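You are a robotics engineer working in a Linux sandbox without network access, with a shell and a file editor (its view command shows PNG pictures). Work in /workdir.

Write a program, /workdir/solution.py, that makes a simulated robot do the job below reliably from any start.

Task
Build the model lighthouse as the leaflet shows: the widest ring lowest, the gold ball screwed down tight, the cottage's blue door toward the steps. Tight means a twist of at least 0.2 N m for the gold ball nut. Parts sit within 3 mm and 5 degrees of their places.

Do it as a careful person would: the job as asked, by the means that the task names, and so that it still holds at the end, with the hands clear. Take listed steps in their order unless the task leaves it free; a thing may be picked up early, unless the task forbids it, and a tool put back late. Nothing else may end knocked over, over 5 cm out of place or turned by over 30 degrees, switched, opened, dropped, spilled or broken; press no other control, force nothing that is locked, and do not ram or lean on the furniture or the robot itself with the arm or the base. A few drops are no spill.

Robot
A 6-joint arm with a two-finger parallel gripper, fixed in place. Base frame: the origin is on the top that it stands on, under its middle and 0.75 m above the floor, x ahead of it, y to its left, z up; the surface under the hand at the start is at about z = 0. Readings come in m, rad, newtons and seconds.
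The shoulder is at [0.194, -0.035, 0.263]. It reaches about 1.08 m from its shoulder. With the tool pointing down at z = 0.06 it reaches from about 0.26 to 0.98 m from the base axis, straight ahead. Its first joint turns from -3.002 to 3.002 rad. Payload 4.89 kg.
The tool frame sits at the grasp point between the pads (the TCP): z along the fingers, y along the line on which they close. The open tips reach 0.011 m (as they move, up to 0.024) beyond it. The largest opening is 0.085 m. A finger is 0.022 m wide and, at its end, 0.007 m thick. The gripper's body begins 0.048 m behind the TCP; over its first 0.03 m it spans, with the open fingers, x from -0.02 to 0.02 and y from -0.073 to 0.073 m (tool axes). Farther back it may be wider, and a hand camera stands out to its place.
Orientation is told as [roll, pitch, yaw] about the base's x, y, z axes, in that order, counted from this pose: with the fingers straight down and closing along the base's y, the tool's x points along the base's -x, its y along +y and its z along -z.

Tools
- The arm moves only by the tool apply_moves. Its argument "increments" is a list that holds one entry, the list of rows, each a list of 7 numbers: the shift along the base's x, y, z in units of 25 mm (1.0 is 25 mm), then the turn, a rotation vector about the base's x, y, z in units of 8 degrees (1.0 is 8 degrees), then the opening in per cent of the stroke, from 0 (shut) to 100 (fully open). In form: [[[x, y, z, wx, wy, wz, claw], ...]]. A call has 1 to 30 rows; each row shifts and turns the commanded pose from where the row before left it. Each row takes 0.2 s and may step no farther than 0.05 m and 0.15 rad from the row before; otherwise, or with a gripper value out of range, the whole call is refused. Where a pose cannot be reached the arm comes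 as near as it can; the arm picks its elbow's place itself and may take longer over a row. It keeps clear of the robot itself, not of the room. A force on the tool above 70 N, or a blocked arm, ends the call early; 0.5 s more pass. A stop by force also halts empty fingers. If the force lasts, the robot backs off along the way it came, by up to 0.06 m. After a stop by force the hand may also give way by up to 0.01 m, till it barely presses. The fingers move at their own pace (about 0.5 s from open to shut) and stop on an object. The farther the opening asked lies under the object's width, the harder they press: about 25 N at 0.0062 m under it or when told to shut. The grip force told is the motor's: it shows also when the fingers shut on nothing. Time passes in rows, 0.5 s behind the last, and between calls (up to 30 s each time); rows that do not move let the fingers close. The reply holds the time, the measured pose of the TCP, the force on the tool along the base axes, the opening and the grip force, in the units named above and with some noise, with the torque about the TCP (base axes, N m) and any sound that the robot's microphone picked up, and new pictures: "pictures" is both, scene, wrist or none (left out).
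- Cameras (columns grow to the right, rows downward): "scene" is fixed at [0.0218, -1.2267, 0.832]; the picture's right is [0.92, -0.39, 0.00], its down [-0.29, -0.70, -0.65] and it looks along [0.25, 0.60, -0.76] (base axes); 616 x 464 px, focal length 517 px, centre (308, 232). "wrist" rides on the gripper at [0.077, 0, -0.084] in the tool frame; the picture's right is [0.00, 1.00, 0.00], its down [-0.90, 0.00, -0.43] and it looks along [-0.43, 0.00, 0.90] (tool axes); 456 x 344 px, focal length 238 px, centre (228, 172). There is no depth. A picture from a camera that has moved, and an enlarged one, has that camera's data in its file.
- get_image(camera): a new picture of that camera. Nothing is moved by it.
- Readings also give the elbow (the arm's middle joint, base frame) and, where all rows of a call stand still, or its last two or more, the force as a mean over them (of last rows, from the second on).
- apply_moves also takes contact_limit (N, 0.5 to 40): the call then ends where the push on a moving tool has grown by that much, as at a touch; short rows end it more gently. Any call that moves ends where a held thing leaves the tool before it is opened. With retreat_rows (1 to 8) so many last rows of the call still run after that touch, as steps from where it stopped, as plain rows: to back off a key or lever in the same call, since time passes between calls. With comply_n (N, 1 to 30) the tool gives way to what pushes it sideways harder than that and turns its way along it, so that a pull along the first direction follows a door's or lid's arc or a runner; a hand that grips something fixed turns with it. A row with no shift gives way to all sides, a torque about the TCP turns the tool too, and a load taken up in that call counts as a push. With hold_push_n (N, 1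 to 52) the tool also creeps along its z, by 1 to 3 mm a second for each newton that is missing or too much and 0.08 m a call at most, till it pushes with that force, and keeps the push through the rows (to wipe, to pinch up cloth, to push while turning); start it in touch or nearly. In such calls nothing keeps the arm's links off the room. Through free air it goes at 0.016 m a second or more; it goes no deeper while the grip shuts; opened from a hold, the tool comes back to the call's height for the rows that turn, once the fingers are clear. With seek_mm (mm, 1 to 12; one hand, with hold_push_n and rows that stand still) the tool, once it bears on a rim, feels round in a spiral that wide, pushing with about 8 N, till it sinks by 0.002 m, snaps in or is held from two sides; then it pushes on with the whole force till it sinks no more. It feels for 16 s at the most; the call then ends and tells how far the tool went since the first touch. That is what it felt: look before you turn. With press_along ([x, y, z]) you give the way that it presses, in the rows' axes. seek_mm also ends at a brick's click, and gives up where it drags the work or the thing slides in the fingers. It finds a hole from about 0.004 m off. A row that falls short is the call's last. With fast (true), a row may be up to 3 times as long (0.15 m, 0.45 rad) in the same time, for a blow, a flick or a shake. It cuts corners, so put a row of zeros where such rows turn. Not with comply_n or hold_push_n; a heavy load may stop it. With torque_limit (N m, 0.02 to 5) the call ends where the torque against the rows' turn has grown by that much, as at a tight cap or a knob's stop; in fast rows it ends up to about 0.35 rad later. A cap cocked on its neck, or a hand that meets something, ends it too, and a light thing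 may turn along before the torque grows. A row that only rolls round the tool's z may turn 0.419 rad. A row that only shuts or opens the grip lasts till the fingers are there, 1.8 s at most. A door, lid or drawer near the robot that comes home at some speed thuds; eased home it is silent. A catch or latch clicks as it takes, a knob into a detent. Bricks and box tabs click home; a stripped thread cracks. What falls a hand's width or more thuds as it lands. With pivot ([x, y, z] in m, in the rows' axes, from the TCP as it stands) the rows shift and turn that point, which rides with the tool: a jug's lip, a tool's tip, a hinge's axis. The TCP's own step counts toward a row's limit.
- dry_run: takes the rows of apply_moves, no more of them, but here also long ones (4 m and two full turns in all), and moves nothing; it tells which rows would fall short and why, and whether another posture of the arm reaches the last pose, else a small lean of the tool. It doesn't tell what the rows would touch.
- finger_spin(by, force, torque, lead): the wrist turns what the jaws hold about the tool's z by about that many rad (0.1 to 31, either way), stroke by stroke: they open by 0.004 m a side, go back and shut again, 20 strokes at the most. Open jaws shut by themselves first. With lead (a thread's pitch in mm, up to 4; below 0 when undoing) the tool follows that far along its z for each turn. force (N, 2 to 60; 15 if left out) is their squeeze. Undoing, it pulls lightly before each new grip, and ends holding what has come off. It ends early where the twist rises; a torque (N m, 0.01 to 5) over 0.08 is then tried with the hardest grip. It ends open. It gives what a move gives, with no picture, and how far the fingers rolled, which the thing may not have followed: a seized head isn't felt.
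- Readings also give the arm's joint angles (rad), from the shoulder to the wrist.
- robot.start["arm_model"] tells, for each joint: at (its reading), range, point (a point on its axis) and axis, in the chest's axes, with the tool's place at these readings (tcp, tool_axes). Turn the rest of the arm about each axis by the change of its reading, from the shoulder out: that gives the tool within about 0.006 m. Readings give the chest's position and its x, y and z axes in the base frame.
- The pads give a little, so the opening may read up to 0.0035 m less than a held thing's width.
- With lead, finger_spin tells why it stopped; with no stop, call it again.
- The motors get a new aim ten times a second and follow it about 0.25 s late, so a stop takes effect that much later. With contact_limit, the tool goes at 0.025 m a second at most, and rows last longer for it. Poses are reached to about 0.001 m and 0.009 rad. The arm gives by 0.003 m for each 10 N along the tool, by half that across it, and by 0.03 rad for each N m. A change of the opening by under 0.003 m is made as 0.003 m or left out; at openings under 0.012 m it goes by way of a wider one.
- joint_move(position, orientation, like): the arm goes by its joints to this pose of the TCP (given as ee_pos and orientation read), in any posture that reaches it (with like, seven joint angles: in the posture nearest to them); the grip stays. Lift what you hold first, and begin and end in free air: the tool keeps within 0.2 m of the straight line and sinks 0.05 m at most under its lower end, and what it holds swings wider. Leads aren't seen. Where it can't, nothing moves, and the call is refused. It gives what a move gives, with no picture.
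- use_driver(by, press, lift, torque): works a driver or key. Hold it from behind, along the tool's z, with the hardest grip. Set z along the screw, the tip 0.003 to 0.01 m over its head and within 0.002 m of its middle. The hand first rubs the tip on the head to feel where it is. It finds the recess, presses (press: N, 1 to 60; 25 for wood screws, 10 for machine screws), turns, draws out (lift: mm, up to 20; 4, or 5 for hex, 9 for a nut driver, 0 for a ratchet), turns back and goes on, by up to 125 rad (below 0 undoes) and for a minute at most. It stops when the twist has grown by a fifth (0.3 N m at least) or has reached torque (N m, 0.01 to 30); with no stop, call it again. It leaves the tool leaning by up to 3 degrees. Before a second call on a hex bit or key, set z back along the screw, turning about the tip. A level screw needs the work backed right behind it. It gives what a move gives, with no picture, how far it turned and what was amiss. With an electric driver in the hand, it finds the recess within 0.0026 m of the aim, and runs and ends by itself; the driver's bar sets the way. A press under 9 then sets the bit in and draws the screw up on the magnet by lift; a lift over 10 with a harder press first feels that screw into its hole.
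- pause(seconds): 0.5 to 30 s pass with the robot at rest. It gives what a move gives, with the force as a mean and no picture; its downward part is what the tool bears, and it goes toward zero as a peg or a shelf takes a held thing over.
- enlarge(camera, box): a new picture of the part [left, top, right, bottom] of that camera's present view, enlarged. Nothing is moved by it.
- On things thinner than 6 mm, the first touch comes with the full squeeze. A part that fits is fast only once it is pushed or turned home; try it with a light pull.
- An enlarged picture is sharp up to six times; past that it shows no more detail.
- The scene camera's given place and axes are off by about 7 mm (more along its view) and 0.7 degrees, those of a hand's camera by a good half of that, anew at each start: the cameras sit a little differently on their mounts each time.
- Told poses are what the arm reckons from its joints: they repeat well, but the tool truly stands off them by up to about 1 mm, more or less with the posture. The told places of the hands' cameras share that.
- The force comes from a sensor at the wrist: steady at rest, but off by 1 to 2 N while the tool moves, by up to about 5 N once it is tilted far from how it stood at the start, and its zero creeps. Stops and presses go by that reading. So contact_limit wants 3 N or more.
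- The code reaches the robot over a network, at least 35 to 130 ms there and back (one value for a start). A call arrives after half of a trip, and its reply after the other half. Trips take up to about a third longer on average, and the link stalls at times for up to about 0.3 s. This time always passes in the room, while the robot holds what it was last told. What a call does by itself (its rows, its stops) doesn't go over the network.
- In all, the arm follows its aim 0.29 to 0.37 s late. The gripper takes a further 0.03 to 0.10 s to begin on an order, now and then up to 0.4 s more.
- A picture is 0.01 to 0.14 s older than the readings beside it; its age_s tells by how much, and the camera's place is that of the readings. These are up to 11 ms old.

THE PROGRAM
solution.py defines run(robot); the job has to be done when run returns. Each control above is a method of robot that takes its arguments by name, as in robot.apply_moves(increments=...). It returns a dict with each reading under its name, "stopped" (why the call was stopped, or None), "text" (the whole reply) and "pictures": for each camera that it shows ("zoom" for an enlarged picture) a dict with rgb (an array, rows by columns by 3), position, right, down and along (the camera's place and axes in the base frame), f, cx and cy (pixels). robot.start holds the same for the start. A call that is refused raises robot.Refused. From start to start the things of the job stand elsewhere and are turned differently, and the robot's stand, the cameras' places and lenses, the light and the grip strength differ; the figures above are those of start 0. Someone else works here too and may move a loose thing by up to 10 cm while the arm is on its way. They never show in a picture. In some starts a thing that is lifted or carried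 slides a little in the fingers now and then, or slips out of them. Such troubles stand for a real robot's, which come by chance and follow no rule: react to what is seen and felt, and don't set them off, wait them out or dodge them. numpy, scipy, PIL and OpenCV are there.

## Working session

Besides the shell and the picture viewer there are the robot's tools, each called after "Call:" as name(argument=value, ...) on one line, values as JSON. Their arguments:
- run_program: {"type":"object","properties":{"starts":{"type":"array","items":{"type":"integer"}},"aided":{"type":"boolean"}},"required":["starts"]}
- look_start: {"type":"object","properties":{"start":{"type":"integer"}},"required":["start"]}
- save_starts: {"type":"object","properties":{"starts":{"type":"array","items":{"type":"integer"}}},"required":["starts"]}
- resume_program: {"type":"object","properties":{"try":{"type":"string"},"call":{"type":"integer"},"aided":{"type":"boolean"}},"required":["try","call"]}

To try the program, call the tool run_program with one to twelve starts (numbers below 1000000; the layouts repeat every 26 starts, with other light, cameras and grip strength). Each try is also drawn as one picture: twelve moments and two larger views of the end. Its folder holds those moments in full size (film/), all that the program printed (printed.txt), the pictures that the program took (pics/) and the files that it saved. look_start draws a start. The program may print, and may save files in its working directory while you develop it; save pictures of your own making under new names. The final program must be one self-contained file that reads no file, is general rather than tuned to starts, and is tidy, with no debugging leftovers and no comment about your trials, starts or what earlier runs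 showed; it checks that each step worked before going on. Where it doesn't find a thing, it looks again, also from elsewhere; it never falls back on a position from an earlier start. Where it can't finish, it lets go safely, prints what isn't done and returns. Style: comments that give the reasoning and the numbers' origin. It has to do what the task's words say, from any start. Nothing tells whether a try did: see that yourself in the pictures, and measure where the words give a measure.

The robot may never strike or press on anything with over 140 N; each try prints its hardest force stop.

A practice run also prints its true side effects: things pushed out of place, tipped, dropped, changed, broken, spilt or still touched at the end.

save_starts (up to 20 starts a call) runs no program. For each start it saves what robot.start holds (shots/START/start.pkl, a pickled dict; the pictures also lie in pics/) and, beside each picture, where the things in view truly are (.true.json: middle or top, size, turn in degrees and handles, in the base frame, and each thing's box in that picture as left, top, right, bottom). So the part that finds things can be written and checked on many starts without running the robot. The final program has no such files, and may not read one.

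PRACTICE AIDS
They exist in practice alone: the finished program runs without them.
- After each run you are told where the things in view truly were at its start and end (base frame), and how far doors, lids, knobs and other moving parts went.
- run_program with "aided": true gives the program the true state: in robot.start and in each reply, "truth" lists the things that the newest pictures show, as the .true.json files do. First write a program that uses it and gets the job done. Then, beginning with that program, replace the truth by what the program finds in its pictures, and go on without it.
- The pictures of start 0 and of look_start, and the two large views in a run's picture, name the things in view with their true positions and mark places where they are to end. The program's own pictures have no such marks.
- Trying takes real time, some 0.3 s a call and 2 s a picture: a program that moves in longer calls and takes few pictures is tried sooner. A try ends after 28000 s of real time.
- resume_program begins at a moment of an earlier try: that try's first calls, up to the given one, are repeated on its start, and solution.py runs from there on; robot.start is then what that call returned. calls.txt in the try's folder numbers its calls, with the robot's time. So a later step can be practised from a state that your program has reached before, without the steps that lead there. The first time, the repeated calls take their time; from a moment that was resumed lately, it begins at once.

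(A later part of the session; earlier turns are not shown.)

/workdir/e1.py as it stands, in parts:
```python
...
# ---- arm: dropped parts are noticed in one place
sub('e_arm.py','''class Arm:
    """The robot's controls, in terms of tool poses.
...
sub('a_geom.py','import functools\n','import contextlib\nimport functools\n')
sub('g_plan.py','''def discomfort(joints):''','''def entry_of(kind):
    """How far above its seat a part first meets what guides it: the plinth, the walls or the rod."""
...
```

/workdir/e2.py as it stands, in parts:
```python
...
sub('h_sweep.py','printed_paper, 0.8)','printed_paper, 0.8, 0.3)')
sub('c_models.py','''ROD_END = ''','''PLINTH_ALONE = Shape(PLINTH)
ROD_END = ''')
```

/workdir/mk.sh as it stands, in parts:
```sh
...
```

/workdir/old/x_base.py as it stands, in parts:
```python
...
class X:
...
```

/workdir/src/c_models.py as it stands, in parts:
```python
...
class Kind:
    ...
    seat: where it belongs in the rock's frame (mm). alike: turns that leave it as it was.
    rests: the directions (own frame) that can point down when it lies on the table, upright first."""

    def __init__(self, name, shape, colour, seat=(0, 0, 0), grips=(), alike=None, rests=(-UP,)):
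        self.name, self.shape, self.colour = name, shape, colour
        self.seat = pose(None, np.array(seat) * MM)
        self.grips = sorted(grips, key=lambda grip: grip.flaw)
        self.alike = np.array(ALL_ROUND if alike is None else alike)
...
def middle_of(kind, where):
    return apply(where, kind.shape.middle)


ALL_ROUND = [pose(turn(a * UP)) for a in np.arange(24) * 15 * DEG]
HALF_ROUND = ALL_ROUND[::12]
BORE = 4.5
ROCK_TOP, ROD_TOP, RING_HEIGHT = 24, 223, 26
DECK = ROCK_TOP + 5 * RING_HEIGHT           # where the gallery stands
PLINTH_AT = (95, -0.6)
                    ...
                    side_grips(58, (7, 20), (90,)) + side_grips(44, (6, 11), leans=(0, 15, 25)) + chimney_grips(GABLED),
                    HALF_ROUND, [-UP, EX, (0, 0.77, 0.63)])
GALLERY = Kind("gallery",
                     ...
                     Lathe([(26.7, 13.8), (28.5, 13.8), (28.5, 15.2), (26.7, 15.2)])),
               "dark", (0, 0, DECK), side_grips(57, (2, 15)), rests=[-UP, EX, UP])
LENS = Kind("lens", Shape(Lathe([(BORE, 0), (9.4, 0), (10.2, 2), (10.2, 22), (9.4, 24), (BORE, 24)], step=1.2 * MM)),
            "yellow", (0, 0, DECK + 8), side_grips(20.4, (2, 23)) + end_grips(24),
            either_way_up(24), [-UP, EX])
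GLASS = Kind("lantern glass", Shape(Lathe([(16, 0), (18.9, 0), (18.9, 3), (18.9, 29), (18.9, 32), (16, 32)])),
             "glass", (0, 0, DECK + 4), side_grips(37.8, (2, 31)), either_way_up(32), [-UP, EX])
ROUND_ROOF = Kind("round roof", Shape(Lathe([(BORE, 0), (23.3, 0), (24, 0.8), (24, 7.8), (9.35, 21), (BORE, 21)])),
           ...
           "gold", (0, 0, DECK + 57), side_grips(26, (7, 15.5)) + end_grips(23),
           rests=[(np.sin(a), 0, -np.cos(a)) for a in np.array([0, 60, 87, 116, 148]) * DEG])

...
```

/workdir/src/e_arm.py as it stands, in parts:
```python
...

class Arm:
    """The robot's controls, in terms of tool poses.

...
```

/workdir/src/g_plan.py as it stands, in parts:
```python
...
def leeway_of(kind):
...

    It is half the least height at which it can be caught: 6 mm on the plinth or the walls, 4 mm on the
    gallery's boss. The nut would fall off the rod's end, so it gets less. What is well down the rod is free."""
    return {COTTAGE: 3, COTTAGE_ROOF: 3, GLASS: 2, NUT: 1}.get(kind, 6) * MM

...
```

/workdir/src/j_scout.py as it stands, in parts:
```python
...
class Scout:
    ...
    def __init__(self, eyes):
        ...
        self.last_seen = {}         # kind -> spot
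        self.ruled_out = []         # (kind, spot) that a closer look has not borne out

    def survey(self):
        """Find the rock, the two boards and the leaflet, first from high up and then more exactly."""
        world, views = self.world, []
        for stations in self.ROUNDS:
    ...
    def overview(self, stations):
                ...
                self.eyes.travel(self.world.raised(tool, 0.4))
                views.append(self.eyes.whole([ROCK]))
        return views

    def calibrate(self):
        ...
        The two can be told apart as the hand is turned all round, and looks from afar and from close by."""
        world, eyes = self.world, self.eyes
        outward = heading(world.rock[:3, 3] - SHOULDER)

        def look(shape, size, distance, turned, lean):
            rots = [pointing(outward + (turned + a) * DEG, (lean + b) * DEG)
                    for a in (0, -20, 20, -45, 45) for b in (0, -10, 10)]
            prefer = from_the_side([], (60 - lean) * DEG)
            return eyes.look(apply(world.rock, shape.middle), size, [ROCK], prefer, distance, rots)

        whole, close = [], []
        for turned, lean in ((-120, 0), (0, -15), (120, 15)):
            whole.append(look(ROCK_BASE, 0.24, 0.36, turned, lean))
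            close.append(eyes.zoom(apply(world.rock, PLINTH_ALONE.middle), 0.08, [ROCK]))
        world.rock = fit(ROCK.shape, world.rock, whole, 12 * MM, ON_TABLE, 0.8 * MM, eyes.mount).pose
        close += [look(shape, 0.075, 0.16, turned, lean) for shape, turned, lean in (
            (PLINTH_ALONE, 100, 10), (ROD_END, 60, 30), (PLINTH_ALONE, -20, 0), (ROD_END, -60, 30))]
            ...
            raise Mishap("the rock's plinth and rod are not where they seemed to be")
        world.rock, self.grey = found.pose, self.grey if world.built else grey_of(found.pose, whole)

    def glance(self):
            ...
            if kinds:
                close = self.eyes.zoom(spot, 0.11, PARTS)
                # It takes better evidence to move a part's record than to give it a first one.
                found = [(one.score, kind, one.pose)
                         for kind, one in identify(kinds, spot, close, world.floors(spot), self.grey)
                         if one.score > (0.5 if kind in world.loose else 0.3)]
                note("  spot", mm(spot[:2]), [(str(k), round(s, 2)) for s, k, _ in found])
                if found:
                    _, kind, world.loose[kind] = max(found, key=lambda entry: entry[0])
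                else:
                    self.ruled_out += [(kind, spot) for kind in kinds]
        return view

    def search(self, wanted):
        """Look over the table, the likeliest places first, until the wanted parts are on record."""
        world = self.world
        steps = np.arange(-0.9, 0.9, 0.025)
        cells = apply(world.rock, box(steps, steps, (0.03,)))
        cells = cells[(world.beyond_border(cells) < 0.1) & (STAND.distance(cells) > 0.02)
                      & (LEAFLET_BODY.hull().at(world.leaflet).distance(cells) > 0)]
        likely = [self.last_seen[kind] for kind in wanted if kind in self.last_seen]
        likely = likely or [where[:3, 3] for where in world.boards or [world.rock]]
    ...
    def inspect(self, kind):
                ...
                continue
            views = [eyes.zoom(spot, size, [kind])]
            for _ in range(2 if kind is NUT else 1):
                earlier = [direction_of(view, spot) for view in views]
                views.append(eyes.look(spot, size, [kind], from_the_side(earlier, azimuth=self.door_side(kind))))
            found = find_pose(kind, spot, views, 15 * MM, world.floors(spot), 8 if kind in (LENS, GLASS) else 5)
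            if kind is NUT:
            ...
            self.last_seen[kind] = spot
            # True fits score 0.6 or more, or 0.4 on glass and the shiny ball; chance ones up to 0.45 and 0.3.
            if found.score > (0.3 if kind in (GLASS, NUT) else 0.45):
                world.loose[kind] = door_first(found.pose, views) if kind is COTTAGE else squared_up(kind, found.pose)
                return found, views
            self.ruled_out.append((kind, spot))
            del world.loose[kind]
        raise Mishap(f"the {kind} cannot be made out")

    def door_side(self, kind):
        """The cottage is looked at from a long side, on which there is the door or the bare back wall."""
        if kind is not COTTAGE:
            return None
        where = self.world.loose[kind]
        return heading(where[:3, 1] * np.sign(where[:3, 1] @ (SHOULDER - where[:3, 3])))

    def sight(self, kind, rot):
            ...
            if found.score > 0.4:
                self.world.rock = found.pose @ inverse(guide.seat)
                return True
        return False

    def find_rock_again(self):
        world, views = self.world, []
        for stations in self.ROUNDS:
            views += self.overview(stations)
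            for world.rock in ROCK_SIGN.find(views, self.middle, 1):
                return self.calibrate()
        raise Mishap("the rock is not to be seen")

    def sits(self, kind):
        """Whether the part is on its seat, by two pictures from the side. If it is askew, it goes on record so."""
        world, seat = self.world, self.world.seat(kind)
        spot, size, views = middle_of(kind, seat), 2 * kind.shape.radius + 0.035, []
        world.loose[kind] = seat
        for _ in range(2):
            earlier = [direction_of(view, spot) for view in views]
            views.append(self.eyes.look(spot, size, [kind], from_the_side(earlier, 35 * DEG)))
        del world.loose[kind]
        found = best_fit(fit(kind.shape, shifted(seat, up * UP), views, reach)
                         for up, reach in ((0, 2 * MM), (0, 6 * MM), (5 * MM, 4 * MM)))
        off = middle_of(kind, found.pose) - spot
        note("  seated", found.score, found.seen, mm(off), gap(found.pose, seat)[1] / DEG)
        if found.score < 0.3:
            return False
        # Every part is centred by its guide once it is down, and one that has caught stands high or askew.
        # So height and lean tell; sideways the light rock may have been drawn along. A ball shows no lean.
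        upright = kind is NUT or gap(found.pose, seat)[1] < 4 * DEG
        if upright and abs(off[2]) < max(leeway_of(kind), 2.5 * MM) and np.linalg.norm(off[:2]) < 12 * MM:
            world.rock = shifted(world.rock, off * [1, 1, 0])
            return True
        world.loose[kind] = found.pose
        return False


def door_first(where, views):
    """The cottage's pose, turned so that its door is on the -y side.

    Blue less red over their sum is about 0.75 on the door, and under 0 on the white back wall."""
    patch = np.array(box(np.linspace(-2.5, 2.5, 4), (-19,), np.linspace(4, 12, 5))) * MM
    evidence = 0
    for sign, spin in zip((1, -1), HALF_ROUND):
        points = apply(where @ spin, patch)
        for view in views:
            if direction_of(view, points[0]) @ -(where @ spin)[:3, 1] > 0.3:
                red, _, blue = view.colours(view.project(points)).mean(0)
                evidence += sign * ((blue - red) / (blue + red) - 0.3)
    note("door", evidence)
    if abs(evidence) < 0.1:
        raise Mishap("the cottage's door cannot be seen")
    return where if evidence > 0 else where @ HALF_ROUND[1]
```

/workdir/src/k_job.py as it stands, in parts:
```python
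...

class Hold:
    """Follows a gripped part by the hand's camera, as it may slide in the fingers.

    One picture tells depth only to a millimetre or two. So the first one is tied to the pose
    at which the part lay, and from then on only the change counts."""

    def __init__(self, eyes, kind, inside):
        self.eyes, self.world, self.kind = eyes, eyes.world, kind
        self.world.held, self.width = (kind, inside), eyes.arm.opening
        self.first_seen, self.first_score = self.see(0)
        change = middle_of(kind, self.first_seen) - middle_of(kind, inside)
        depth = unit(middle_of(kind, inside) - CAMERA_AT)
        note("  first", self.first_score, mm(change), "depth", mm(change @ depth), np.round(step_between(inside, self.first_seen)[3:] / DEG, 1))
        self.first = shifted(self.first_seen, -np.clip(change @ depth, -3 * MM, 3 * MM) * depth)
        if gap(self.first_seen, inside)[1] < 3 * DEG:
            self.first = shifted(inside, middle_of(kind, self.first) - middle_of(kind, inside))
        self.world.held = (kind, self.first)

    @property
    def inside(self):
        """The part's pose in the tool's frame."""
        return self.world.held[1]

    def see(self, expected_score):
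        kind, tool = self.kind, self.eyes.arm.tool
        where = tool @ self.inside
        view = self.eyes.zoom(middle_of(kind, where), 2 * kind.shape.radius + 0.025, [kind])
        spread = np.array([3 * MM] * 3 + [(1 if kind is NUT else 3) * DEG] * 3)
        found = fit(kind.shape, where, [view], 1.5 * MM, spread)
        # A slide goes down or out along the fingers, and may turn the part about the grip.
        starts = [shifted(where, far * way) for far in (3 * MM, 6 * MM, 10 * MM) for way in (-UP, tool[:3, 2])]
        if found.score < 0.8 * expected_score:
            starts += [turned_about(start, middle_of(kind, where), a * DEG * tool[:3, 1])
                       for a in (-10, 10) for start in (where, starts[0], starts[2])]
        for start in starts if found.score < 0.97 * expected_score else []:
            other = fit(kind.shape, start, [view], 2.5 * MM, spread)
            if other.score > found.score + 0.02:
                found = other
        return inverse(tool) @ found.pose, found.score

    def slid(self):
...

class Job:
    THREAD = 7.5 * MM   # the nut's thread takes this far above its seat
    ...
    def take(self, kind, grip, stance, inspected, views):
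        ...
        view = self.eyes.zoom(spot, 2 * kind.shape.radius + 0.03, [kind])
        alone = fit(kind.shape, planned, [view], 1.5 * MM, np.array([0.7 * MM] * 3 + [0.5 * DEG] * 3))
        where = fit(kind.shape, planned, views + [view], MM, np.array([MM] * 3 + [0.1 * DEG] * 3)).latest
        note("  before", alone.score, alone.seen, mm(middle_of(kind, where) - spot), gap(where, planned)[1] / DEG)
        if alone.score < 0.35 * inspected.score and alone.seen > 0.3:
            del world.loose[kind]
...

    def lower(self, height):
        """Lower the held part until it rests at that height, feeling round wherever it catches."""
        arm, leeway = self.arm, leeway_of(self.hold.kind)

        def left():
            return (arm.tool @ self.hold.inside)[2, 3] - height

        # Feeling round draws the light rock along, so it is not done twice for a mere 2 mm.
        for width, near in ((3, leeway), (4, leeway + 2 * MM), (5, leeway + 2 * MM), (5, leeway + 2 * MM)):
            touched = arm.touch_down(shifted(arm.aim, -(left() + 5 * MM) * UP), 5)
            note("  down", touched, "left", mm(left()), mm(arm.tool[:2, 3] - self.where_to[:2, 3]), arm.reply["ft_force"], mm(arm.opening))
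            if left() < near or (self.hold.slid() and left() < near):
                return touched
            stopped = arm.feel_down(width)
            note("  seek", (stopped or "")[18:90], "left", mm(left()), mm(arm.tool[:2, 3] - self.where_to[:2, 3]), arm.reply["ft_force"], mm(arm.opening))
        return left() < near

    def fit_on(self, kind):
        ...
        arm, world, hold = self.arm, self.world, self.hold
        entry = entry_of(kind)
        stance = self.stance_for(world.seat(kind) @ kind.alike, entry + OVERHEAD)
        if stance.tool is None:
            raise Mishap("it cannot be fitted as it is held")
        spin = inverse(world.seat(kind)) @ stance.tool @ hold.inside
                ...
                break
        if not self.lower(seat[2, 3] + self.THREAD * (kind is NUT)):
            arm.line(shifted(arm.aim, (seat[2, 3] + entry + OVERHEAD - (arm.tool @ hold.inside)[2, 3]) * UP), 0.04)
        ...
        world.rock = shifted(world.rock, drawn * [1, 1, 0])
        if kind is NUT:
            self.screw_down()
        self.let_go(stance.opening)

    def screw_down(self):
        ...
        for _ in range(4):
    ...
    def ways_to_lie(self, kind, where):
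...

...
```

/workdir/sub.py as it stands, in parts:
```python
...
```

```bash
cd /workdir && python3 - <<'E'
from sub import sub
# ---- scout: evidence, gates
sub('j_scout.py',"""        self.ruled_out = []         # (kind, spot) that a closer look has not borne out
""","""        self.evidence = {}          # kind -> the score that put it on record
        self.ruled_out = []         # (kind, spot) that a closer look has not borne out
""")
sub('j_scout.py',"""                close = self.eyes.zoom(spot, 0.11, PARTS)
                # It takes better evidence to move a part's record than to give it a first one.
                found = [(one.score, kind, one.pose)
                         for kind, one in identify(kinds, spot, close, world.floors(spot), self.grey)
                         if one.score > (0.5 if kind in world.loose else 0.3)]
                note("  spot", mm(spot[:2]), [(str(k), round(s, 2)) for s, k, _ in found])
                if found:
                    _, kind, world.loose[kind] = max(found, key=lambda entry: entry[0])
                else:
                    self.ruled_out += [(kind, spot) for kind in kinds]
        return view
""","""                close = self.eyes.zoom(spot, 0.11, PARTS)
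                found = [(one.score, kind, one.pose)
                         for kind, one in identify(kinds, spot, close, world.floors(spot), self.grey)
                         if one.score > self.score_needed(kind, spot)]
                note("  spot", mm(spot[:2]), [(str(k), round(s, 2)) for s, k, _ in found])
                if found:
                    score, kind, where = max(found, key=lambda entry: entry[0])
                    world.loose[kind], self.evidence[kind] = where, score
                else:
                    self.ruled_out += [(kind, spot) for kind in kinds]
        return view

    def score_needed(self, kind, spot):
        \"\"\"A first record is made on little evidence, as a closer look follows. To move it takes more,
        and to move it farther than someone else would (10 cm) takes more than it was made on.\"\"\"
        if kind not in self.world.loose:
            return 0.7 * kind.sure
        near = np.linalg.norm(self.world.loose[kind][:3, 3] - spot) < 0.14
        return kind.sure if near else self.evidence.get(kind, 1)
""")
sub('j_scout.py',"""            self.ruled_out = []
        missing = [str(kind) for kind in wanted if kind not in world.loose]
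        if missing:
            raise Mishap("not to be found: " + ", ".join(missing))
""","""            self.ruled_out = []
        missing = [str(kind) for kind in wanted if kind not in world.loose]
        if missing:
            raise Lost("not to be found: " + ", ".join(missing))
""")
sub('e_arm.py',"""class Arm:
""","""class Lost(Mishap):
    \"\"\"The whole table has been looked over in vain.\"\"\"


class Arm:
""")
sub('j_scout.py',"""            views = [eyes.zoom(spot, size, [kind])]
            for _ in range(2 if kind is NUT else 1):
                earlier = [direction_of(view, spot) for view in views]
                views.append(eyes.look(spot, size, [kind], from_the_side(earlier, azimuth=self.door_side(kind))))
""","""            views = [eyes.zoom(spot, size, [kind])]
            for azimuth in self.telling_sides(kind, world.loose[kind]):
                earlier = [direction_of(view, spot) for view in views]
                views.append(eyes.look(spot, size, [kind], from_the_side(earlier, azimuth=azimuth)))
""")
sub('j_scout.py',"""            # True fits score 0.6 or more, or 0.4 on glass and the shiny ball; chance ones up to 0.45 and 0.3.
            if found.score > (0.3 if kind in (GLASS, NUT) else 0.45):
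                world.loose[kind] = door_first(found.pose, views) if kind is COTTAGE else squared_up(kind, found.pose)
                return found, views
            self.ruled_out.append((kind, spot))
            del world.loose[kind]
        raise Mishap(f"the {kind} cannot be made out")

    def door_side(self, kind):
        \"\"\"The cottage is looked at from a long side, on which there is the door or the bare back wall.\"\"\"
        if kind is not COTTAGE:
            return None
        where = self.world.loose[kind]
        return heading(where[:3, 1] * np.sign(where[:3, 1] @ (SHOULDER - where[:3, 3])))
""","""            # Straight lines are common in a room, so the side of a lying part is the easiest to match by chance.
            if found.score > kind.sure + 0.07 * (abs(found.pose[2, 2]) < 0.5 and kind in RINGS):
                world.loose[kind] = door_first(found.pose, views) if kind is COTTAGE else squared_up(kind, found.pose)
                self.evidence[kind] = found.score
                return found, views
            self.ruled_out.append((kind, spot))
            del world.loose[kind]
        raise Lost(f"the {kind} cannot be made out")

    @staticmethod
    def telling_sides(kind, where):
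        \"\"\"The azimuths of the slanting views (None: any). The cottage's door is on one of its long sides.\"\"\"
        if kind is COTTAGE:
            return [heading(side * where[:3, 1]) for side in (-1, 1)]
        return [None] * (2 if kind is NUT else 1)
""")
sub('j_scout.py',"""                self.world.rock = found.pose @ inverse(guide.seat)
                return True
        return False

    def find_rock_again(self):
        world, views = self.world, []
        for stations in self.ROUNDS:
            views += self.overview(stations)
            for world.rock in ROCK_SIGN.find(views, self.middle, 1):
                return self.calibrate()
        raise Mishap("the rock is not to be seen")
""","""                self.world.rock = found.pose @ inverse(guide.seat)
                self.world.rock[2, 3] = 0
                return True
        return False

    def find_rock_again(self):
        \"\"\"Look for the rock from high up, near its old place as well as anywhere else, and then from all round.\"\"\"
        world = self.world
        views = self.overview(self.ROUNDS[0])
        starts = [ROCK_SIGN.refit(world.rock, views).pose, *ROCK_SIGN.find(views, self.middle, 1)]
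        world.rock = best_fit(fit(ROCK.shape, start, views, 5 * MM, ON_TABLE, MM) for start in starts).pose
        views = [self.look_at_rock(ROCK_BASE, 0.24, 0.36, turned, 0) for turned in (-120, 0, 120)]
        world.rock = fit(ROCK.shape, world.rock, views, 12 * MM, ON_TABLE, 0.8 * MM).pose
        note("rock again", mm(world.rock[:3, 3]), heading(world.rock[:3, 0]) / DEG)
""")
sub('j_scout.py',"""                views.append(self.eyes.whole([ROCK]))
        return views
""","""                views.append(self.eyes.whole([ROCK, *self.world.built]))
        return views

    def look_at_rock(self, shape, size, distance, turned, lean):
        \"\"\"A picture of that piece of the rock, with the hand turned and leaning by about so many degrees.\"\"\"
        rock = self.world.rock
        rots = [pointing(heading(rock[:3, 3] - SHOULDER) + (turned + a) * DEG, (lean + b) * DEG)
                for a in (0, -20, 20, -45, 45) for b in (0, -10, 10)]
        prefer = from_the_side([], (60 - lean) * DEG)
        return self.eyes.look(apply(rock, shape.middle), size, [ROCK], prefer, distance, rots)
""")
sub('j_scout.py',"""        world, eyes = self.world, self.eyes
        outward = heading(world.rock[:3, 3] - SHOULDER)

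        def look(shape, size, distance, turned, lean):
            rots = [pointing(outward + (turned + a) * DEG, (lean + b) * DEG)
                    for a in (0, -20, 20, -45, 45) for b in (0, -10, 10)]
            prefer = from_the_side([], (60 - lean) * DEG)
            return eyes.look(apply(world.rock, shape.middle), size, [ROCK], prefer, distance, rots)

        whole, close = [], []
        for turned, lean in ((-120, 0), (0, -15), (120, 15)):
            whole.append(look(ROCK_BASE""","""        world, eyes = self.world, self.eyes
        whole, close = [], []
        for turned, lean in ((-120, 0), (0, -15), (120, 15)):
            whole.append(self.look_at_rock(ROCK_BASE""")
sub('j_scout.py',"close += [look(shape,","close += [self.look_at_rock(shape,")
sub('j_scout.py',"found.pose, self.grey if world.built else grey_of(found.pose, whole)","found.pose, grey_of(found.pose, whole)")
s=open('src/j_scout.py').read()
i=s.index("    def sits(self, kind):")
s=s[:i]+'''    def sits(self, kind):
        """Whether the part is on its seat, by two pictures from the side. If it is not, it goes on record as it lies."""
        world, seat = self.world, self.world.seat(kind)
        spot, size, views = middle_of(kind, seat), 2 * kind.shape.radius + 0.035, []
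        world.loose[kind] = seat
        for azimuth in (heading(-seat[:3, 1]) if kind is COTTAGE else None, None):
            earlier = [direction_of(view, spot) for view in views]
            views.append(self.eyes.look(spot, size, [kind], from_the_side(earlier, 35 * DEG, azimuth)))
        del world.loose[kind]
        maps = [EdgeMap(view, spot, MM) for view in views]
        starts = [seat, slide(kind.shape, seat, maps, 12 * MM, MM, (0,))[1], shifted(seat, 5 * MM * UP)]
        found = best_fit(fit(kind.shape, start, views, 2.5 * MM) for start in starts)
        if found.score < kind.sure:
            found = best_fit([found, find_pose(kind, spot, views, 18 * MM, world.floors(spot))])
        where = door_first(found.pose, views) if kind is COTTAGE else found.pose
        off, turned = middle_of(kind, where) - spot, min(gap(where @ alike, seat)[1] for alike in kind.alike)
        note("  seated", found.score, found.seen, mm(off), angle(where[:3, 2], UP) / DEG, turned / DEG)
        if found.score < 0.7 * kind.sure:
            return False
        # Every part is centred by its guide once it is down, and one that has caught stands high or askew.
        # So height and lean tell; sideways the light rock may have been drawn along. A ball shows no lean.
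        upright = kind is NUT or (tilt_of(kind, where) < 4 * DEG and turned < 12 * DEG)
        if upright and abs(off[2]) < 3 * MM and np.linalg.norm(off[:2]) < 12 * MM:
            world.rock = shifted(world.rock, off * [1, 1, 0])
            return True
        world.loose[kind], self.evidence[kind] = where, found.score
        return False


def door_first(where, views):
    """The cottage's pose, turned so that its door is at the foot of its -y side.

    Its walls look the same four ways round. Blue less red over their sum is about 0.75 on the door,
    and under 0 on white. Where no door shows, it is on a side that was not seen, and upright if anything."""
    patch = np.array(box(np.linspace(-2.5, 2.5, 4), (-19,), np.linspace(4, 12, 5))) * MM
    middle = COTTAGE.shape.middle

    def likelihood(way):
        points = apply(way, patch)
        seen = [view.colours(view.project(points)).mean(0) for view in views
                if direction_of(view, points[0]) @ -way[:3, 1] > 0.3 and not view.blocked(points).any()]
        note("    door", round(way[2, 2]), [round(float((b - r) / (b + r)), 2) for r, _, b in seen])
        return max([(blue - red) / (blue + red) for red, _, blue in seen], default=0.3) + 0.05 * way[2, 2]

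    return max((where @ turned_about(np.eye(4), middle, np.pi * axis) for axis in (0 * UP, EX, EY, UP)), key=likelihood)
'''
open('src/j_scout.py','w').write(s)
# ---- kinds
sub('c_models.py','''    rests: the directions (own frame) that can point down when it lies on the table, upright first."""

    def __init__(self, name, shape, colour, seat=(0, 0, 0), grips=(), alike=None, rests=(-UP,)):
        self.name, self.shape, self.colour = name, shape, colour
''','''    rests: the directions (own frame) that can point down when it lies on the table, upright first.
    sure: the share of its edges that a true match shows at the least; less on dark, clear or shiny things."""

    def __init__(self, name, shape, colour, seat=(0, 0, 0), grips=(), alike=None, rests=(-UP,), sure=0.58):
        self.name, self.shape, self.colour, self.sure = name, shape, colour, sure
''')
sub('c_models.py',"HALF_ROUND, [-UP, EX, (0, 0.77, 0.63)])","HALF_ROUND, [-UP, EX, (0, 0.77, 0.63)], sure=0.5)")
sub('c_models.py',"rests=[-UP, EX, UP])\nLENS","rests=[-UP, EX, UP], sure=0.38)\nLENS")
sub('c_models.py',"either_way_up(24), [-UP, EX])","either_way_up(24), [-UP, EX], sure=0.5)")
sub('c_models.py',"either_way_up(32), [-UP, EX])","either_way_up(32), [-UP, EX], sure=0.42)")
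sub('c_models.py',"np.array([0, 60, 87, 116, 148]) * DEG])","np.array([0, 60, 87, 116, 148]) * DEG], sure=0.45)")
sub('c_models.py',"""    return apply(where, kind.shape.middle)

""",'''    return apply(where, kind.shape.middle)


def tilt_of(kind, where):
    """How far the part is from standing upright."""
    return float(np.arccos(min((where @ kind.alike)[:, 2, 2].max(), 1)))

''')
# ---- plan
sub('g_plan.py','''    It is half the least height at which it can be caught: 6 mm on the plinth or the walls, 4 mm on the
    gallery's boss. The nut would fall off the rod's end, so it gets less. What is well down the rod is free."""
    return {COTTAGE: 3, COTTAGE_ROOF: 3, GLASS: 2, NUT: 1}.get(kind, 6) * MM''','''    It is half the height at which it can be caught on the plinth, the walls or the rod's end.
    What is well down the rod falls the rest of the way."""
    return {COTTAGE: 3, COTTAGE_ROOF: 3, NUT: 2}.get(kind, 7) * MM''')
# ---- job
s=open('src/k_job.py').read()
i=s.index("class Hold:"); j=s.index("class Job:")
s=s[:i]+'''class Hold:
    """Follows a gripped part by the hand's camera, as it may slide in the fingers.

    One picture tells depth only to a millimetre or two. So the first one is tied to the pose
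    at which the part lay, and from then on only the change counts."""

    def __init__(self, eyes, kind, inside):
        self.eyes, self.world, self.kind = eyes, eyes.world, kind
        self.world.held, self.width = (kind, inside), eyes.arm.opening
        self.seen = inside      # its pose as the camera makes it out
        self.seen, self.score, _ = self.see([shifted(inside, far * EX) for far in (-2.5 * MM, 2.5 * MM)])
        change = middle_of(kind, self.seen) - middle_of(kind, inside)
        depth = unit(middle_of(kind, inside) - CAMERA_AT)
        note("  first", self.score, mm(change), "depth", mm(change @ depth), np.round(step_between(inside, self.seen)[3:] / DEG, 1))
        if self.score > kind.sure:
            turned = self.seen if gap(self.seen, inside)[1] > 3 * DEG else inside
            middle = middle_of(kind, inside) + change - (change @ depth) * depth
            self.world.held = (kind, shifted(turned, middle - middle_of(kind, turned)))

    @property
    def inside(self):
        """The part's pose in the tool's frame."""
        return self.world.held[1]

    def see(self, others, enough=1.0):
        """The pose (tool's frame) that best explains a new picture, its score, and that of no change.

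        The `others` are poses to start from as well, unless no change scores `enough`."""
        kind, tool = self.kind, self.eyes.arm.tool
        view = self.eyes.zoom(middle_of(kind, tool @ self.seen), 2 * kind.shape.radius + 0.025, [kind])
        spread = np.array([3 * MM] * 3 + [(1 if kind is NUT else 3) * DEG] * 3)
        found = unchanged = fit(kind.shape, tool @ self.seen, [view], 0.4 * MM, spread / 100)
        for start in [self.seen] + others if unchanged.score < enough else []:
            other = fit(kind.shape, tool @ start, [view], 2 * MM, spread)
            if other.score > found.score + 0.02:
                found = other
        return inverse(tool) @ found.pose, found.score, unchanged.score

    def slid(self):
        """Whether the part has slid since the last look. If so, its new pose goes on record."""
        # A slide goes down or out along the fingers, and may turn the part about the grip.
        down = -self.eyes.arm.tool[2, :3]
        starts = [shifted(self.seen, far * MM * way) for far in (3, 6, 10) for way in (down, UP)]
        starts += [turned_about(start, middle_of(self.kind, self.seen), a * DEG * EY)
                   for a in (-10, 10) for start in (self.seen, starts[0])]
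        seen, score, unchanged = self.see(starts, 0.85 * self.score)
        now = seen @ inverse(self.seen) @ self.inside
        change = middle_of(self.kind, now) - middle_of(self.kind, self.inside)
        depth = unit(middle_of(self.kind, self.inside) - CAMERA_AT)
        across = np.linalg.norm(np.cross(change, depth))
        turned = angle(now[:3, 2], self.inside[:3, 2])
        note("  hold", unchanged, score, mm(change), "across", mm(across), "turned", turned / DEG, "opening", mm(self.eyes.arm.opening))
        # As the background changes a fit wanders a little, but only a true slide makes it far better.
        if score < unchanged + 0.15 or (across < 0.7 * MM and turned < 2 * DEG):
            return False
        self.seen, self.world.held = seen, (self.kind, now)
        return True


'''+s[j:]
open('src/k_job.py','w').write(s)
sub('k_job.py',"""        alone = fit(kind.shape, planned, [view], 1.5 * MM, np.array([0.7 * MM] * 3 + [0.5 * DEG] * 3))
""","""        alone = best_fit(fit(kind.shape, planned, [view], reach, np.array([MM] * 3 + [0.5 * DEG] * 3))
                         for reach in (1.5 * MM, 4 * MM))
""")
sub('k_job.py',"alone.score < 0.35 * inspected.score","alone.score < 0.45 * inspected.score")
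sub('k_job.py','''        """Lower the held part until it rests at that height, feeling round wherever it catches."""
        arm, leeway = self.arm, leeway_of(self.hold.kind)

        def left():
            return (arm.tool @ self.hold.inside)[2, 3] - height

''','''        """Lower the held part until it rests at that pose, feeling round wherever it catches."""
        arm, hold, leeway = self.arm, self.hold, leeway_of(self.hold.kind)

        def left():
            return (arm.tool @ hold.inside)[2, 3] - goal[2, 3]

''')
sub('k_job.py',"def lower(self, height):","def lower(self, goal):")
sub('k_job.py','''        for width, near in ((3, leeway), (4, leeway + 2 * MM), (5, leeway + 2 * MM), (5, leeway + 2 * MM)):
            touched = arm.touch_down(shifted(arm.aim, -(left() + 5 * MM) * UP), 5)
            note("  down", touched, "left", mm(left()), mm(arm.tool[:2, 3] - self.where_to[:2, 3]), arm.reply["ft_force"], mm(arm.opening))
            if left() < near or (self.hold.slid() and left() < near):
                return touched
            stopped = arm.feel_down(width)
            note("  seek", (stopped or "")[18:90], "left", mm(left()), mm(arm.tool[:2, 3] - self.where_to[:2, 3]), arm.reply["ft_force"], mm(arm.opening))
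        return left() < near
''','''        near = leeway
        for width in (3, 4, 6, None):
            touched = arm.touch_down(shifted(arm.aim, -(left() + 5 * MM) * UP), 5)
            note("  down", touched, "left", mm(left()), mm(arm.tool[:2, 3] - self.where_to[:2, 3]), arm.reply["ft_force"], mm(arm.opening))
            if left() < near or (hold.slid() and left() < near):
                return touched
            if width:
                before, caught_at = left(), arm.aim
                stopped = arm.feel_down(width)
                note("  seek", (stopped or "")[18:90], "left", mm(left()), mm(arm.tool[:2, 3] - self.where_to[:2, 3]), arm.reply["ft_force"], mm(arm.opening))
                near = leeway + 1.5 * MM
                if left() > max(before - 1.5 * MM, near):       # no hole there: back to the middle, or it strays
                    arm.line(shifted(arm.aim, 2 * MM * UP), rest=0)
                    arm.line(shifted(caught_at, 2 * MM * UP))
        return False
''')
sub('k_job.py',"if not self.lower(seat[2, 3] + self.THREAD * (kind is NUT)):","if not self.lower(shifted(seat, self.THREAD * (kind is NUT) * UP)):")
sub('k_job.py',"""        tilt = angle(where[:3, 2], UP)
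        rests = sorted""","""        tilt = tilt_of(kind, where)
        rests = sorted""")
sub('k_job.py','''            for needed, move in itertools.product((ROOMY, GRAZING), [direct] + staged):
''','''            # Taken from its side, a part would face the camera with its flank, which tells its place poorly.
            upright = tilt_of(kind, world.loose[kind]) < (20 if kind is NUT else 40) * DEG
            for needed, move in itertools.product((ROOMY, GRAZING), [direct] * upright + staged):
''')
sub('k_job.py','''        world = self.world
        for _ in range(9):
            try:''','''        world, searches = self.world, 0
        for _ in range(9):
            try:''')
sub('k_job.py','''                print(f"Trouble with the {kind}: {mishap}.")
''','''                print(f"Trouble with the {kind}: {mishap}.")
                searches += isinstance(mishap, Lost)
                if searches == 2:
                    break
''')
E
./mk.sh x_note y_dev
cat > w3.py <<'E'
exec(open('bl.py').read())
def note(*w): print(*[round(x,2) if isinstance(x,float) else x for x in w])
def mm(v): return np.round(np.asarray(v)*1e3,1).tolist()
# replay the in-hand pictures through the new Hold
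for p in sys.argv[1:]:
    L=load(p); print('#',p); hold=None
    for e in L['log']:
        if 'see' not in e['stack']: continue
        k=K[e['kind']]
        if k not in (GLASS,LENS,NUT,GALLERY,RINGS[0],COTTAGE_ROOF): continue
        eyes=A(); eyes.arm=A(); eyes.arm.tool=e['tool']; eyes.arm.opening=e['opening']; eyes.zoom=lambda *a,e=e,k=k: view_of(e,subjects=[k])
        if '__init__' in e['stack']:
            eyes.world=World(); print(k); hold=Hold(eyes,k,e['held'][1])
        else:
            eyes.world=hold.world; hold.eyes=eyes
            import io; b=io.StringIO()
            with contextlib.redirect_stdout(b): r=hold.slid()
            t=b.getvalue().split()
            print(('   SLID ' if r else '   ')+(' '.join(t[1:-2]) if t[1]!=t[2] else t[1]),end='\n' if t[1]!=t[2] else '')
E
OMP_NUM_THREADS=1 timeout 550 python3 w3.py 018_start105 018_start116 | cut -c1-170
```

```text
2284 solution.py
# 018_start105
cottage roof
  first 0.8 [-2.4, -1.2, 0.5] depth 1.9 [ 0.  -0.  -0.6]
   0.64 0.72 [-0.1, 0.4, 0.1] across 0.4 turned 0.18
   0.67 0.8 [-0.3, 0.5, 0.2] across 0.5 turned 0.18
   0.71   SLID 0.2 0.82 [0.4, 0.3, -1.5] across 0.8 turned 7.53
widest white ring
  first 0.89 [-0.0, -0.7, 0.5] depth 0.4 [ 0.2 -0.5  0.3]
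   0.81   0.78   0.74 0.8 [-0.3, 0.3, -0.1] across 0.4 turned 0.29
   SLID 0.2 0.91 [1.7, 0.5, -0.7] across 1.1 turned 9.91
gallery
  first 0.66 [0.0, -0.8, -0.1] depth -0.1 [-0.  -0.2  0. ]
   0.6   0.52 0.6 [-0.2, 0.1, -0.4] across 0.4 turned 0.02
   0.61lens
  first 0.82 [0.6, -0.8, -0.5] depth -0.8 [ 0.  -0.1 -0. ]
   0.82   0.75   0.75lantern glass
  first 0.58 [-0.5, -0.5, -1.5] depth -0.9 [ 0.1 -0.  -0. ]
   0.44 0.65 [0.2, -0.2, -1.5] across 0.7 turned 0.46
   0.54   0.56   0.53   0.52   SLID 0.26 0.41 [2.2, -0.6, -2.2] across 0.8 turned 2.78
   0.28 0.4 [-0.4, -0.0, 0.5] across 0.1 turned 2.62
   SLID 0.25 0.5 [-0.5, 0.4, 0.0] across 0.6 turned 6.16
   0.28 0.57 [-0.6, 0.0, 0.2] across 0.4 turned 0.82
   0.29 0.61 [-0.5, -0.2, 0.0] across 0.5 turned 1.05
lantern glass
  first 0.73 [-0.2, -0.7, 0.6] depth 0.6 [-0.7 -0.2  0. ]
   0.52 0.68 [0.5, 0.4, -0.0] across 0.6 turned 0.3
   SLID 0.24 0.7 [1.4, 1.3, 1.6] across 2.4 turned 0.61
lantern glass
  first 0.68 [0.4, 0.3, 0.9] depth 0.5 [ 0.3 -0.4  0. ]
   0.63   0.61   0.58   0.58gold ball nut
  first 0.74 [2.7, 0.7, 0.7] depth -1.1 [-0.   0.8 -0. ]
   0.7   0.73   0.69   SLID 0.23 0.63 [0.1, -0.4, -1.1] across 0.7 turned 2.88
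   SLID 0.0 0.41 [-2.1, -0.2, -1.4] across 2.5 turned 3.2
gold ball nut
  first 0.67 [1.2, 0.2, -1.5] depth -1.9 [-0.  -0.6  0. ]
   0.64   0.55 0.68 [-0.7, 0.2, 1.7] across 0.5 turned 0.26
gold ball nut
  first 0.81 [-0.5, 0.1, 0.9] depth 1.0 [-0.1  0.4 -0.2]
   0.82   SLID 0.65 0.81 [0.2, 0.2, -1.2] across 0.6 turned 11.04
gold ball nut
  first 0.8 [2.0, 0.6, -1.6] depth -2.5 [-0.6  0.3  0. ]
   SLID 0.24 0.91 [-0.9, -0.2, -0.2] across 0.9 turned 0.95
   0.65 0.85 [0.5, 0.2, 0.1] across 0.5 turned 0.56
   0.79# 018_start116
cottage roof
  first 0.88 [-0.2, -0.2, 0.3] depth 0.4 [ 0.2 -0.   0.1]
   0.66 0.75 [-0.1, 0.2, -0.1] across 0.2 turned 0.75
   0.73 0.79 [0.0, 0.1, 0.3] across 0.2 turned 0.84
   0.74 0.77 [-0.3, 0.0, 0.2] across 0.2 turned 0.62
widest white ring
  first 0.84 [-3.0, -0.3, 0.9] depth 2.5 [ 0.5 -0.6  0.5]
   0.75   0.79   0.74   0.73gallery
  first 0.62 [0.3, -0.4, -0.5] depth -0.6 [-0.1  0.1  0. ]
   0.58   0.54   0.51 0.56 [0.3, 0.2, 0.1] across 0.3 turned 0.09
lens
  first 0.82 [-1.9, 0.2, -1.2] depth 0.0 [ 0.4  0.9 -0.5]
   0.65 0.84 [-0.8, -0.3, 1.5] across 0.4 turned 1.07
   0.71   0.69 0.91 [-0.6, -0.6, 1.1] across 0.6 turned 0.91
   0.72   0.84lantern glass
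  first 0.55 [0.0, -0.2, 0.9] depth 0.7 [-0.3 -0.1  0.1]
   0.45 0.56 [-0.1, -0.1, -0.7] across 0.5 turned 0.35
   0.61   0.56   SLID 0.21 0.54 [1.0, 0.1, -0.8] across 0.4 turned 3.1
gold ball nut
  first 0.91 [1.2, -0.7, -2.0] depth -2.4 [ 1.   2.9 -0. ]
   0.4 0.92 [-1.1, -0.0, 0.3] across 0.7 turned 1.39
   0.85   0.74 0.82 [-0.8, 0.1, 0.2] across 0.5 turned 8.95
   0.72 0.77 [0.3, 0.1, -0.3] across 0.2 turned 1.18
```

```bash
cd /workdir && python3 - <<'E'
from sub import sub
sub('k_job.py',"""            turned = self.seen if gap(self.seen, inside)[1] > 3 * DEG else inside
""","""            turned = self.seen if gap(self.seen, inside)[1] > (12 if kind is NUT else 3) * DEG else inside
""")
sub('k_job.py',"""        entry = entry_of(kind)
        stance = self.stance_for(""","""        entry = entry_of(kind)
        if hold.score < 0.8 * kind.sure:
            raise Mishap("it does not lie in the fingers as expected")
        stance = self.stance_for(""")
sub('k_job.py',"""        if kind is NUT:
            self.screw_down()
""","""        if kind is NUT:
            # If the ball has rolled in the fingers the hand leans; the wrist must turn about the rod.
            lean = rotvec_of(swing(arm.aim[:3, 2], -UP))
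            if np.linalg.norm(lean) > 3 * DEG:
                arm.line(turned_about(arm.aim, middle_of(kind, arm.aim @ hold.inside), lean))
            self.screw_down()
""")
E
./mk.sh x_note y_dev
cat > w4.py <<'E'
exec(open('bl.py').read())
def note(*w): print(*[round(x,2) if isinstance(x,float) else x for x in w])
def mm(v): return np.round(np.asarray(v)*1e3,1).tolist()
for p in sys.argv[1:]:
    L=load(p); print('#',p)
    es=[e for e in L['log'] if 'sits' in e['stack']]
    for a,b in list(zip(es[::2],es[1::2]))[:13]:
        k=K[a['kind']]; W=world_of(a); vs=[view_of(e,subjects=[k]) for e in (a,b)]
        if k in RINGS[1:]: continue
        eyes=A(); eyes.world=W; eyes.arm=A(); eyes.arm.robot=A(); eyes.arm.robot.start=L['start']; eyes.look=lambda *x: vs.pop(0)
        t=time.time(); print(k,end=' '); r=Scout(eyes).sits(k); print('    ->',r,round(time.time()-t,1))
E
OMP_NUM_THREADS=1 timeout 550 python3 w4.py 018_start107 018_start116 | cut -c1-170
```

```text
2290 solution.py
# 018_start107
cottage     door 1 [0.79]
    door -1 [-0.18]
    door -1 [0.05]
    door 1 [-0.19]
  seated 0.89 0.96 [0.5, 0.0, -0.9] 0.57 0.57
    -> True 0.3
cottage roof   seated 0.83 1.0 [0.7, -0.1, -0.5] 0.63 0.64
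    -> True 0.3
widest white ring   seated 0.77 0.95 [-0.2, -0.2, -0.0] 1.14 1.14
    -> True 0.2
gallery   seated 0.6 0.96 [-0.8, 0.2, 0.5] 0.62 0.62
    -> True 0.3
lens   seated 0.29 0.96 [-23.6, -17.7, 9.5] 27.48 27.71
    -> False 0.6
# 018_start116
cottage     door 1 [0.84]
    door -1 [-0.12]
    door -1 [-0.05]
    door 1 [-0.12]
  seated 0.85 0.97 [-1.0, 2.4, 0.6] 0.1 0.2
    -> True 0.3
cottage roof   seated 0.78 0.97 [0.5, 0.2, -0.2] 0.48 0.56
    -> True 0.2
widest white ring   seated 0.82 0.94 [-3.2, 1.5, 2.1] 0.46 0.46
    -> True 0.2
gallery   seated 0.54 0.95 [0.0, 1.9, 0.5] 0.14 0.14
    -> True 0.3
lens   seated 0.34 0.72 [-19.2, -15.9, 2.8] 27.51 27.51
    -> False 0.6
lantern glass   seated 0.57 0.68 [0.5, 0.6, 2.2] 0.31 0.31
    -> True 0.2
round roof   seated 0.68 0.96 [-0.4, -0.2, 1.7] 0.4 0.4
    -> True 0.2
gold ball nut   seated 0.77 1.0 [2.1, 3.9, 2.4] 0.39 0.39
    -> True 0.2
```

```bash
cd /workdir && cat > w5.py <<'E'
exec(open('bl.py').read())
rows=[]
for p in ('018_start107','018_start116','018_start105'):
    L=load(p)
    es=[e for e in L['log'] if 'sits' in e['stack'] and e['kind']=='lens'][:2]
    print([ (t['name'],t['centre'],t['tilt']) for t in es[0]['truth'] if t['name'] in('yellow lens','gallery')], es[0]['loose']['lens'][:3,3])
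    rows.append(np.vstack([draw(view_of(e),LENS.shape,e['loose']['lens']) for e in es]))
Image.fromarray(np.hstack(rows)).save('v/w1.png')
E
OMP_NUM_THREADS=1 python3 w5.py
```

```text
[('gallery', [0.208, -0.577, 0.162], 0), ('yellow lens', [0.21, -0.595, 0.174], 153)] [ 0.21  -0.587  0.161]
[('gallery', [0.113, -0.685, 0.162], 0), ('yellow lens', [0.113, -0.685, 0.175], 180)] [ 0.113 -0.691  0.163]
[('gallery', [0.147, -0.653, 0.162], 0), ('yellow lens', [0.146, -0.653, 0.175], 0)] [ 0.146 -0.652  0.165]
```

View /workdir/v/w1.png

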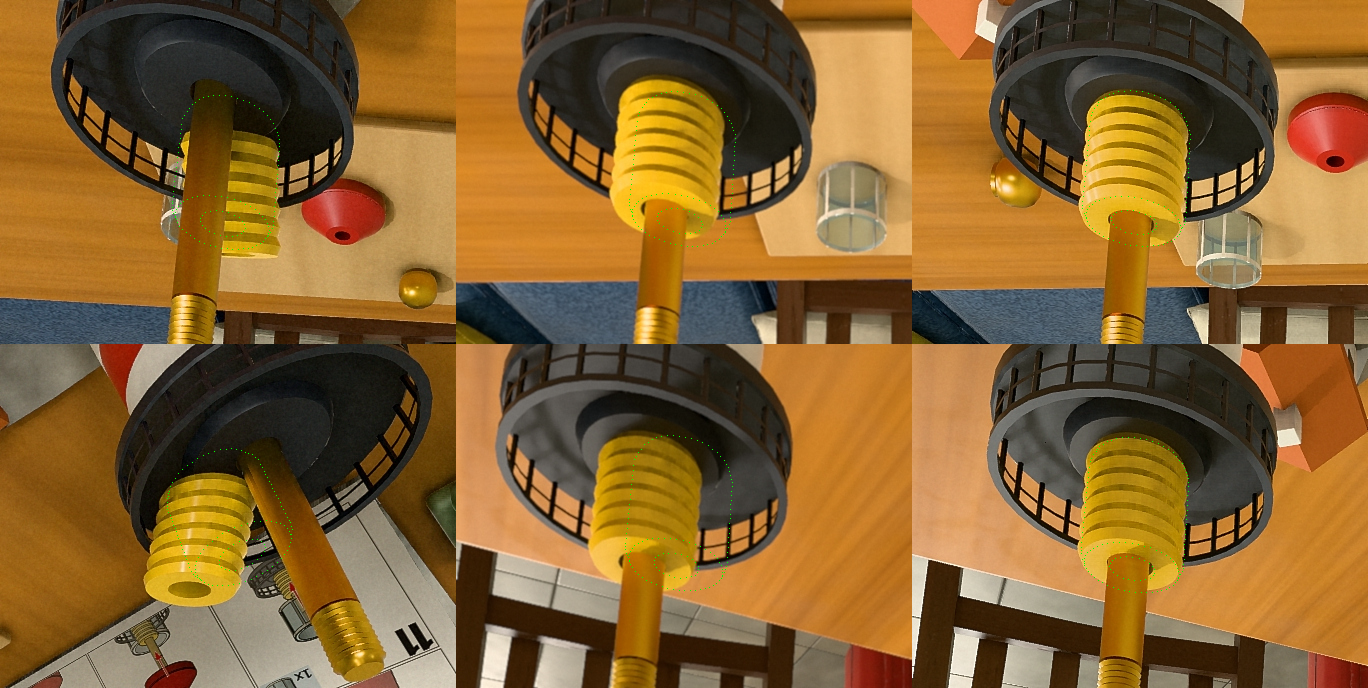

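```bash
cd /workdir && cat > w6.py <<'E'
exec(open('bl.py').read())
def mm(v): return np.round(np.asarray(v)*1e3,1).tolist()
L=load('018_start116')
es=[e for e in L['log'] if 'sits' in e['stack'] and e['kind']=='lens']
for a,b in zip(es[::2],es[1::2]):
  for subj in ([LENS],[LENS,ROCK],[LENS,ROCK,GALLERY]):
    vs=[view_of(e,subjects=subj) for e in (a,b)]; seat=a['loose']['lens']; spot=middle_of(LENS,seat)
    for cell,lifts in ((MM,(0,)),(MM,(-2*MM,0,2*MM)),(1.5*MM,(-2*MM,0,2*MM))):
        maps=[EdgeMap(v,spot,cell) for v in vs]
        s,P=slide(LENS.shape,seat,maps,12*MM,MM,lifts); f=fit(LENS.shape,P,vs,2.5*MM)
        print(len(subj),round(s,2),mm(P[:3,3]-seat[:3,3]),round(f.score,2),mm(middle_of(LENS,f.pose)-spot),end=' | ')
    print()
E
OMP_NUM_THREADS=1 python3 w6.py | head -9
```

```text
1 0.47 [-1.0, 7.0, 0.0] 0.31 [0.4, 7.7, 2.4] | 1 0.48 [-1.0, 7.0, 2.0] 0.61 [0.4, 8.0, 3.4] | 1 0.43 [-2.0, 6.0, -2.0] 0.42 [0.2, 8.0, -0.0] | 
2 0.43 [-1.0, 7.0, 0.0] 0.32 [0.3, 7.8, 3.3] | 2 0.44 [-1.0, 7.0, 2.0] 0.6 [0.6, 8.0, 3.5] | 2 0.4 [-2.0, 6.0, -2.0] 0.4 [0.2, 8.0, -0.0] | 
3 0.54 [-1.0, 7.0, 0.0] 0.65 [0.7, 7.9, 3.5] | 3 0.54 [-1.0, 7.0, 2.0] 0.65 [0.7, 7.9, 3.5] | 3 0.5 [-2.0, 6.0, 0.0] 0.65 [0.7, 7.9, 3.5] | 
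```

```bash
cd /workdir && python3 - <<'E'
from sub import sub
sub('j_scout.py',"""            views.append(self.eyes.look(spot, size, [kind], from_the_side(earlier, 35 * DEG, azimuth)))
""","""            # The gallery's railing can be seen through.
            views.append(self.eyes.look(spot, size, [kind, GALLERY], from_the_side(earlier, 35 * DEG, azimuth)))
""")
sub('j_scout.py',"""        starts = [seat, slide(kind.shape, seat, maps, 12 * MM, MM, (0,))[1], shifted(seat, 5 * MM * UP)]
""","""        drawn = slide(kind.shape, seat, maps, 12 * MM, MM, (0,))[1]
        starts = [seat] + [shifted(drawn, up * MM * UP) for up in (-2, 0, 2, 5, 8)]
""")
E
./mk.sh x_note y_dev
```

```text
2292 solution.py
```

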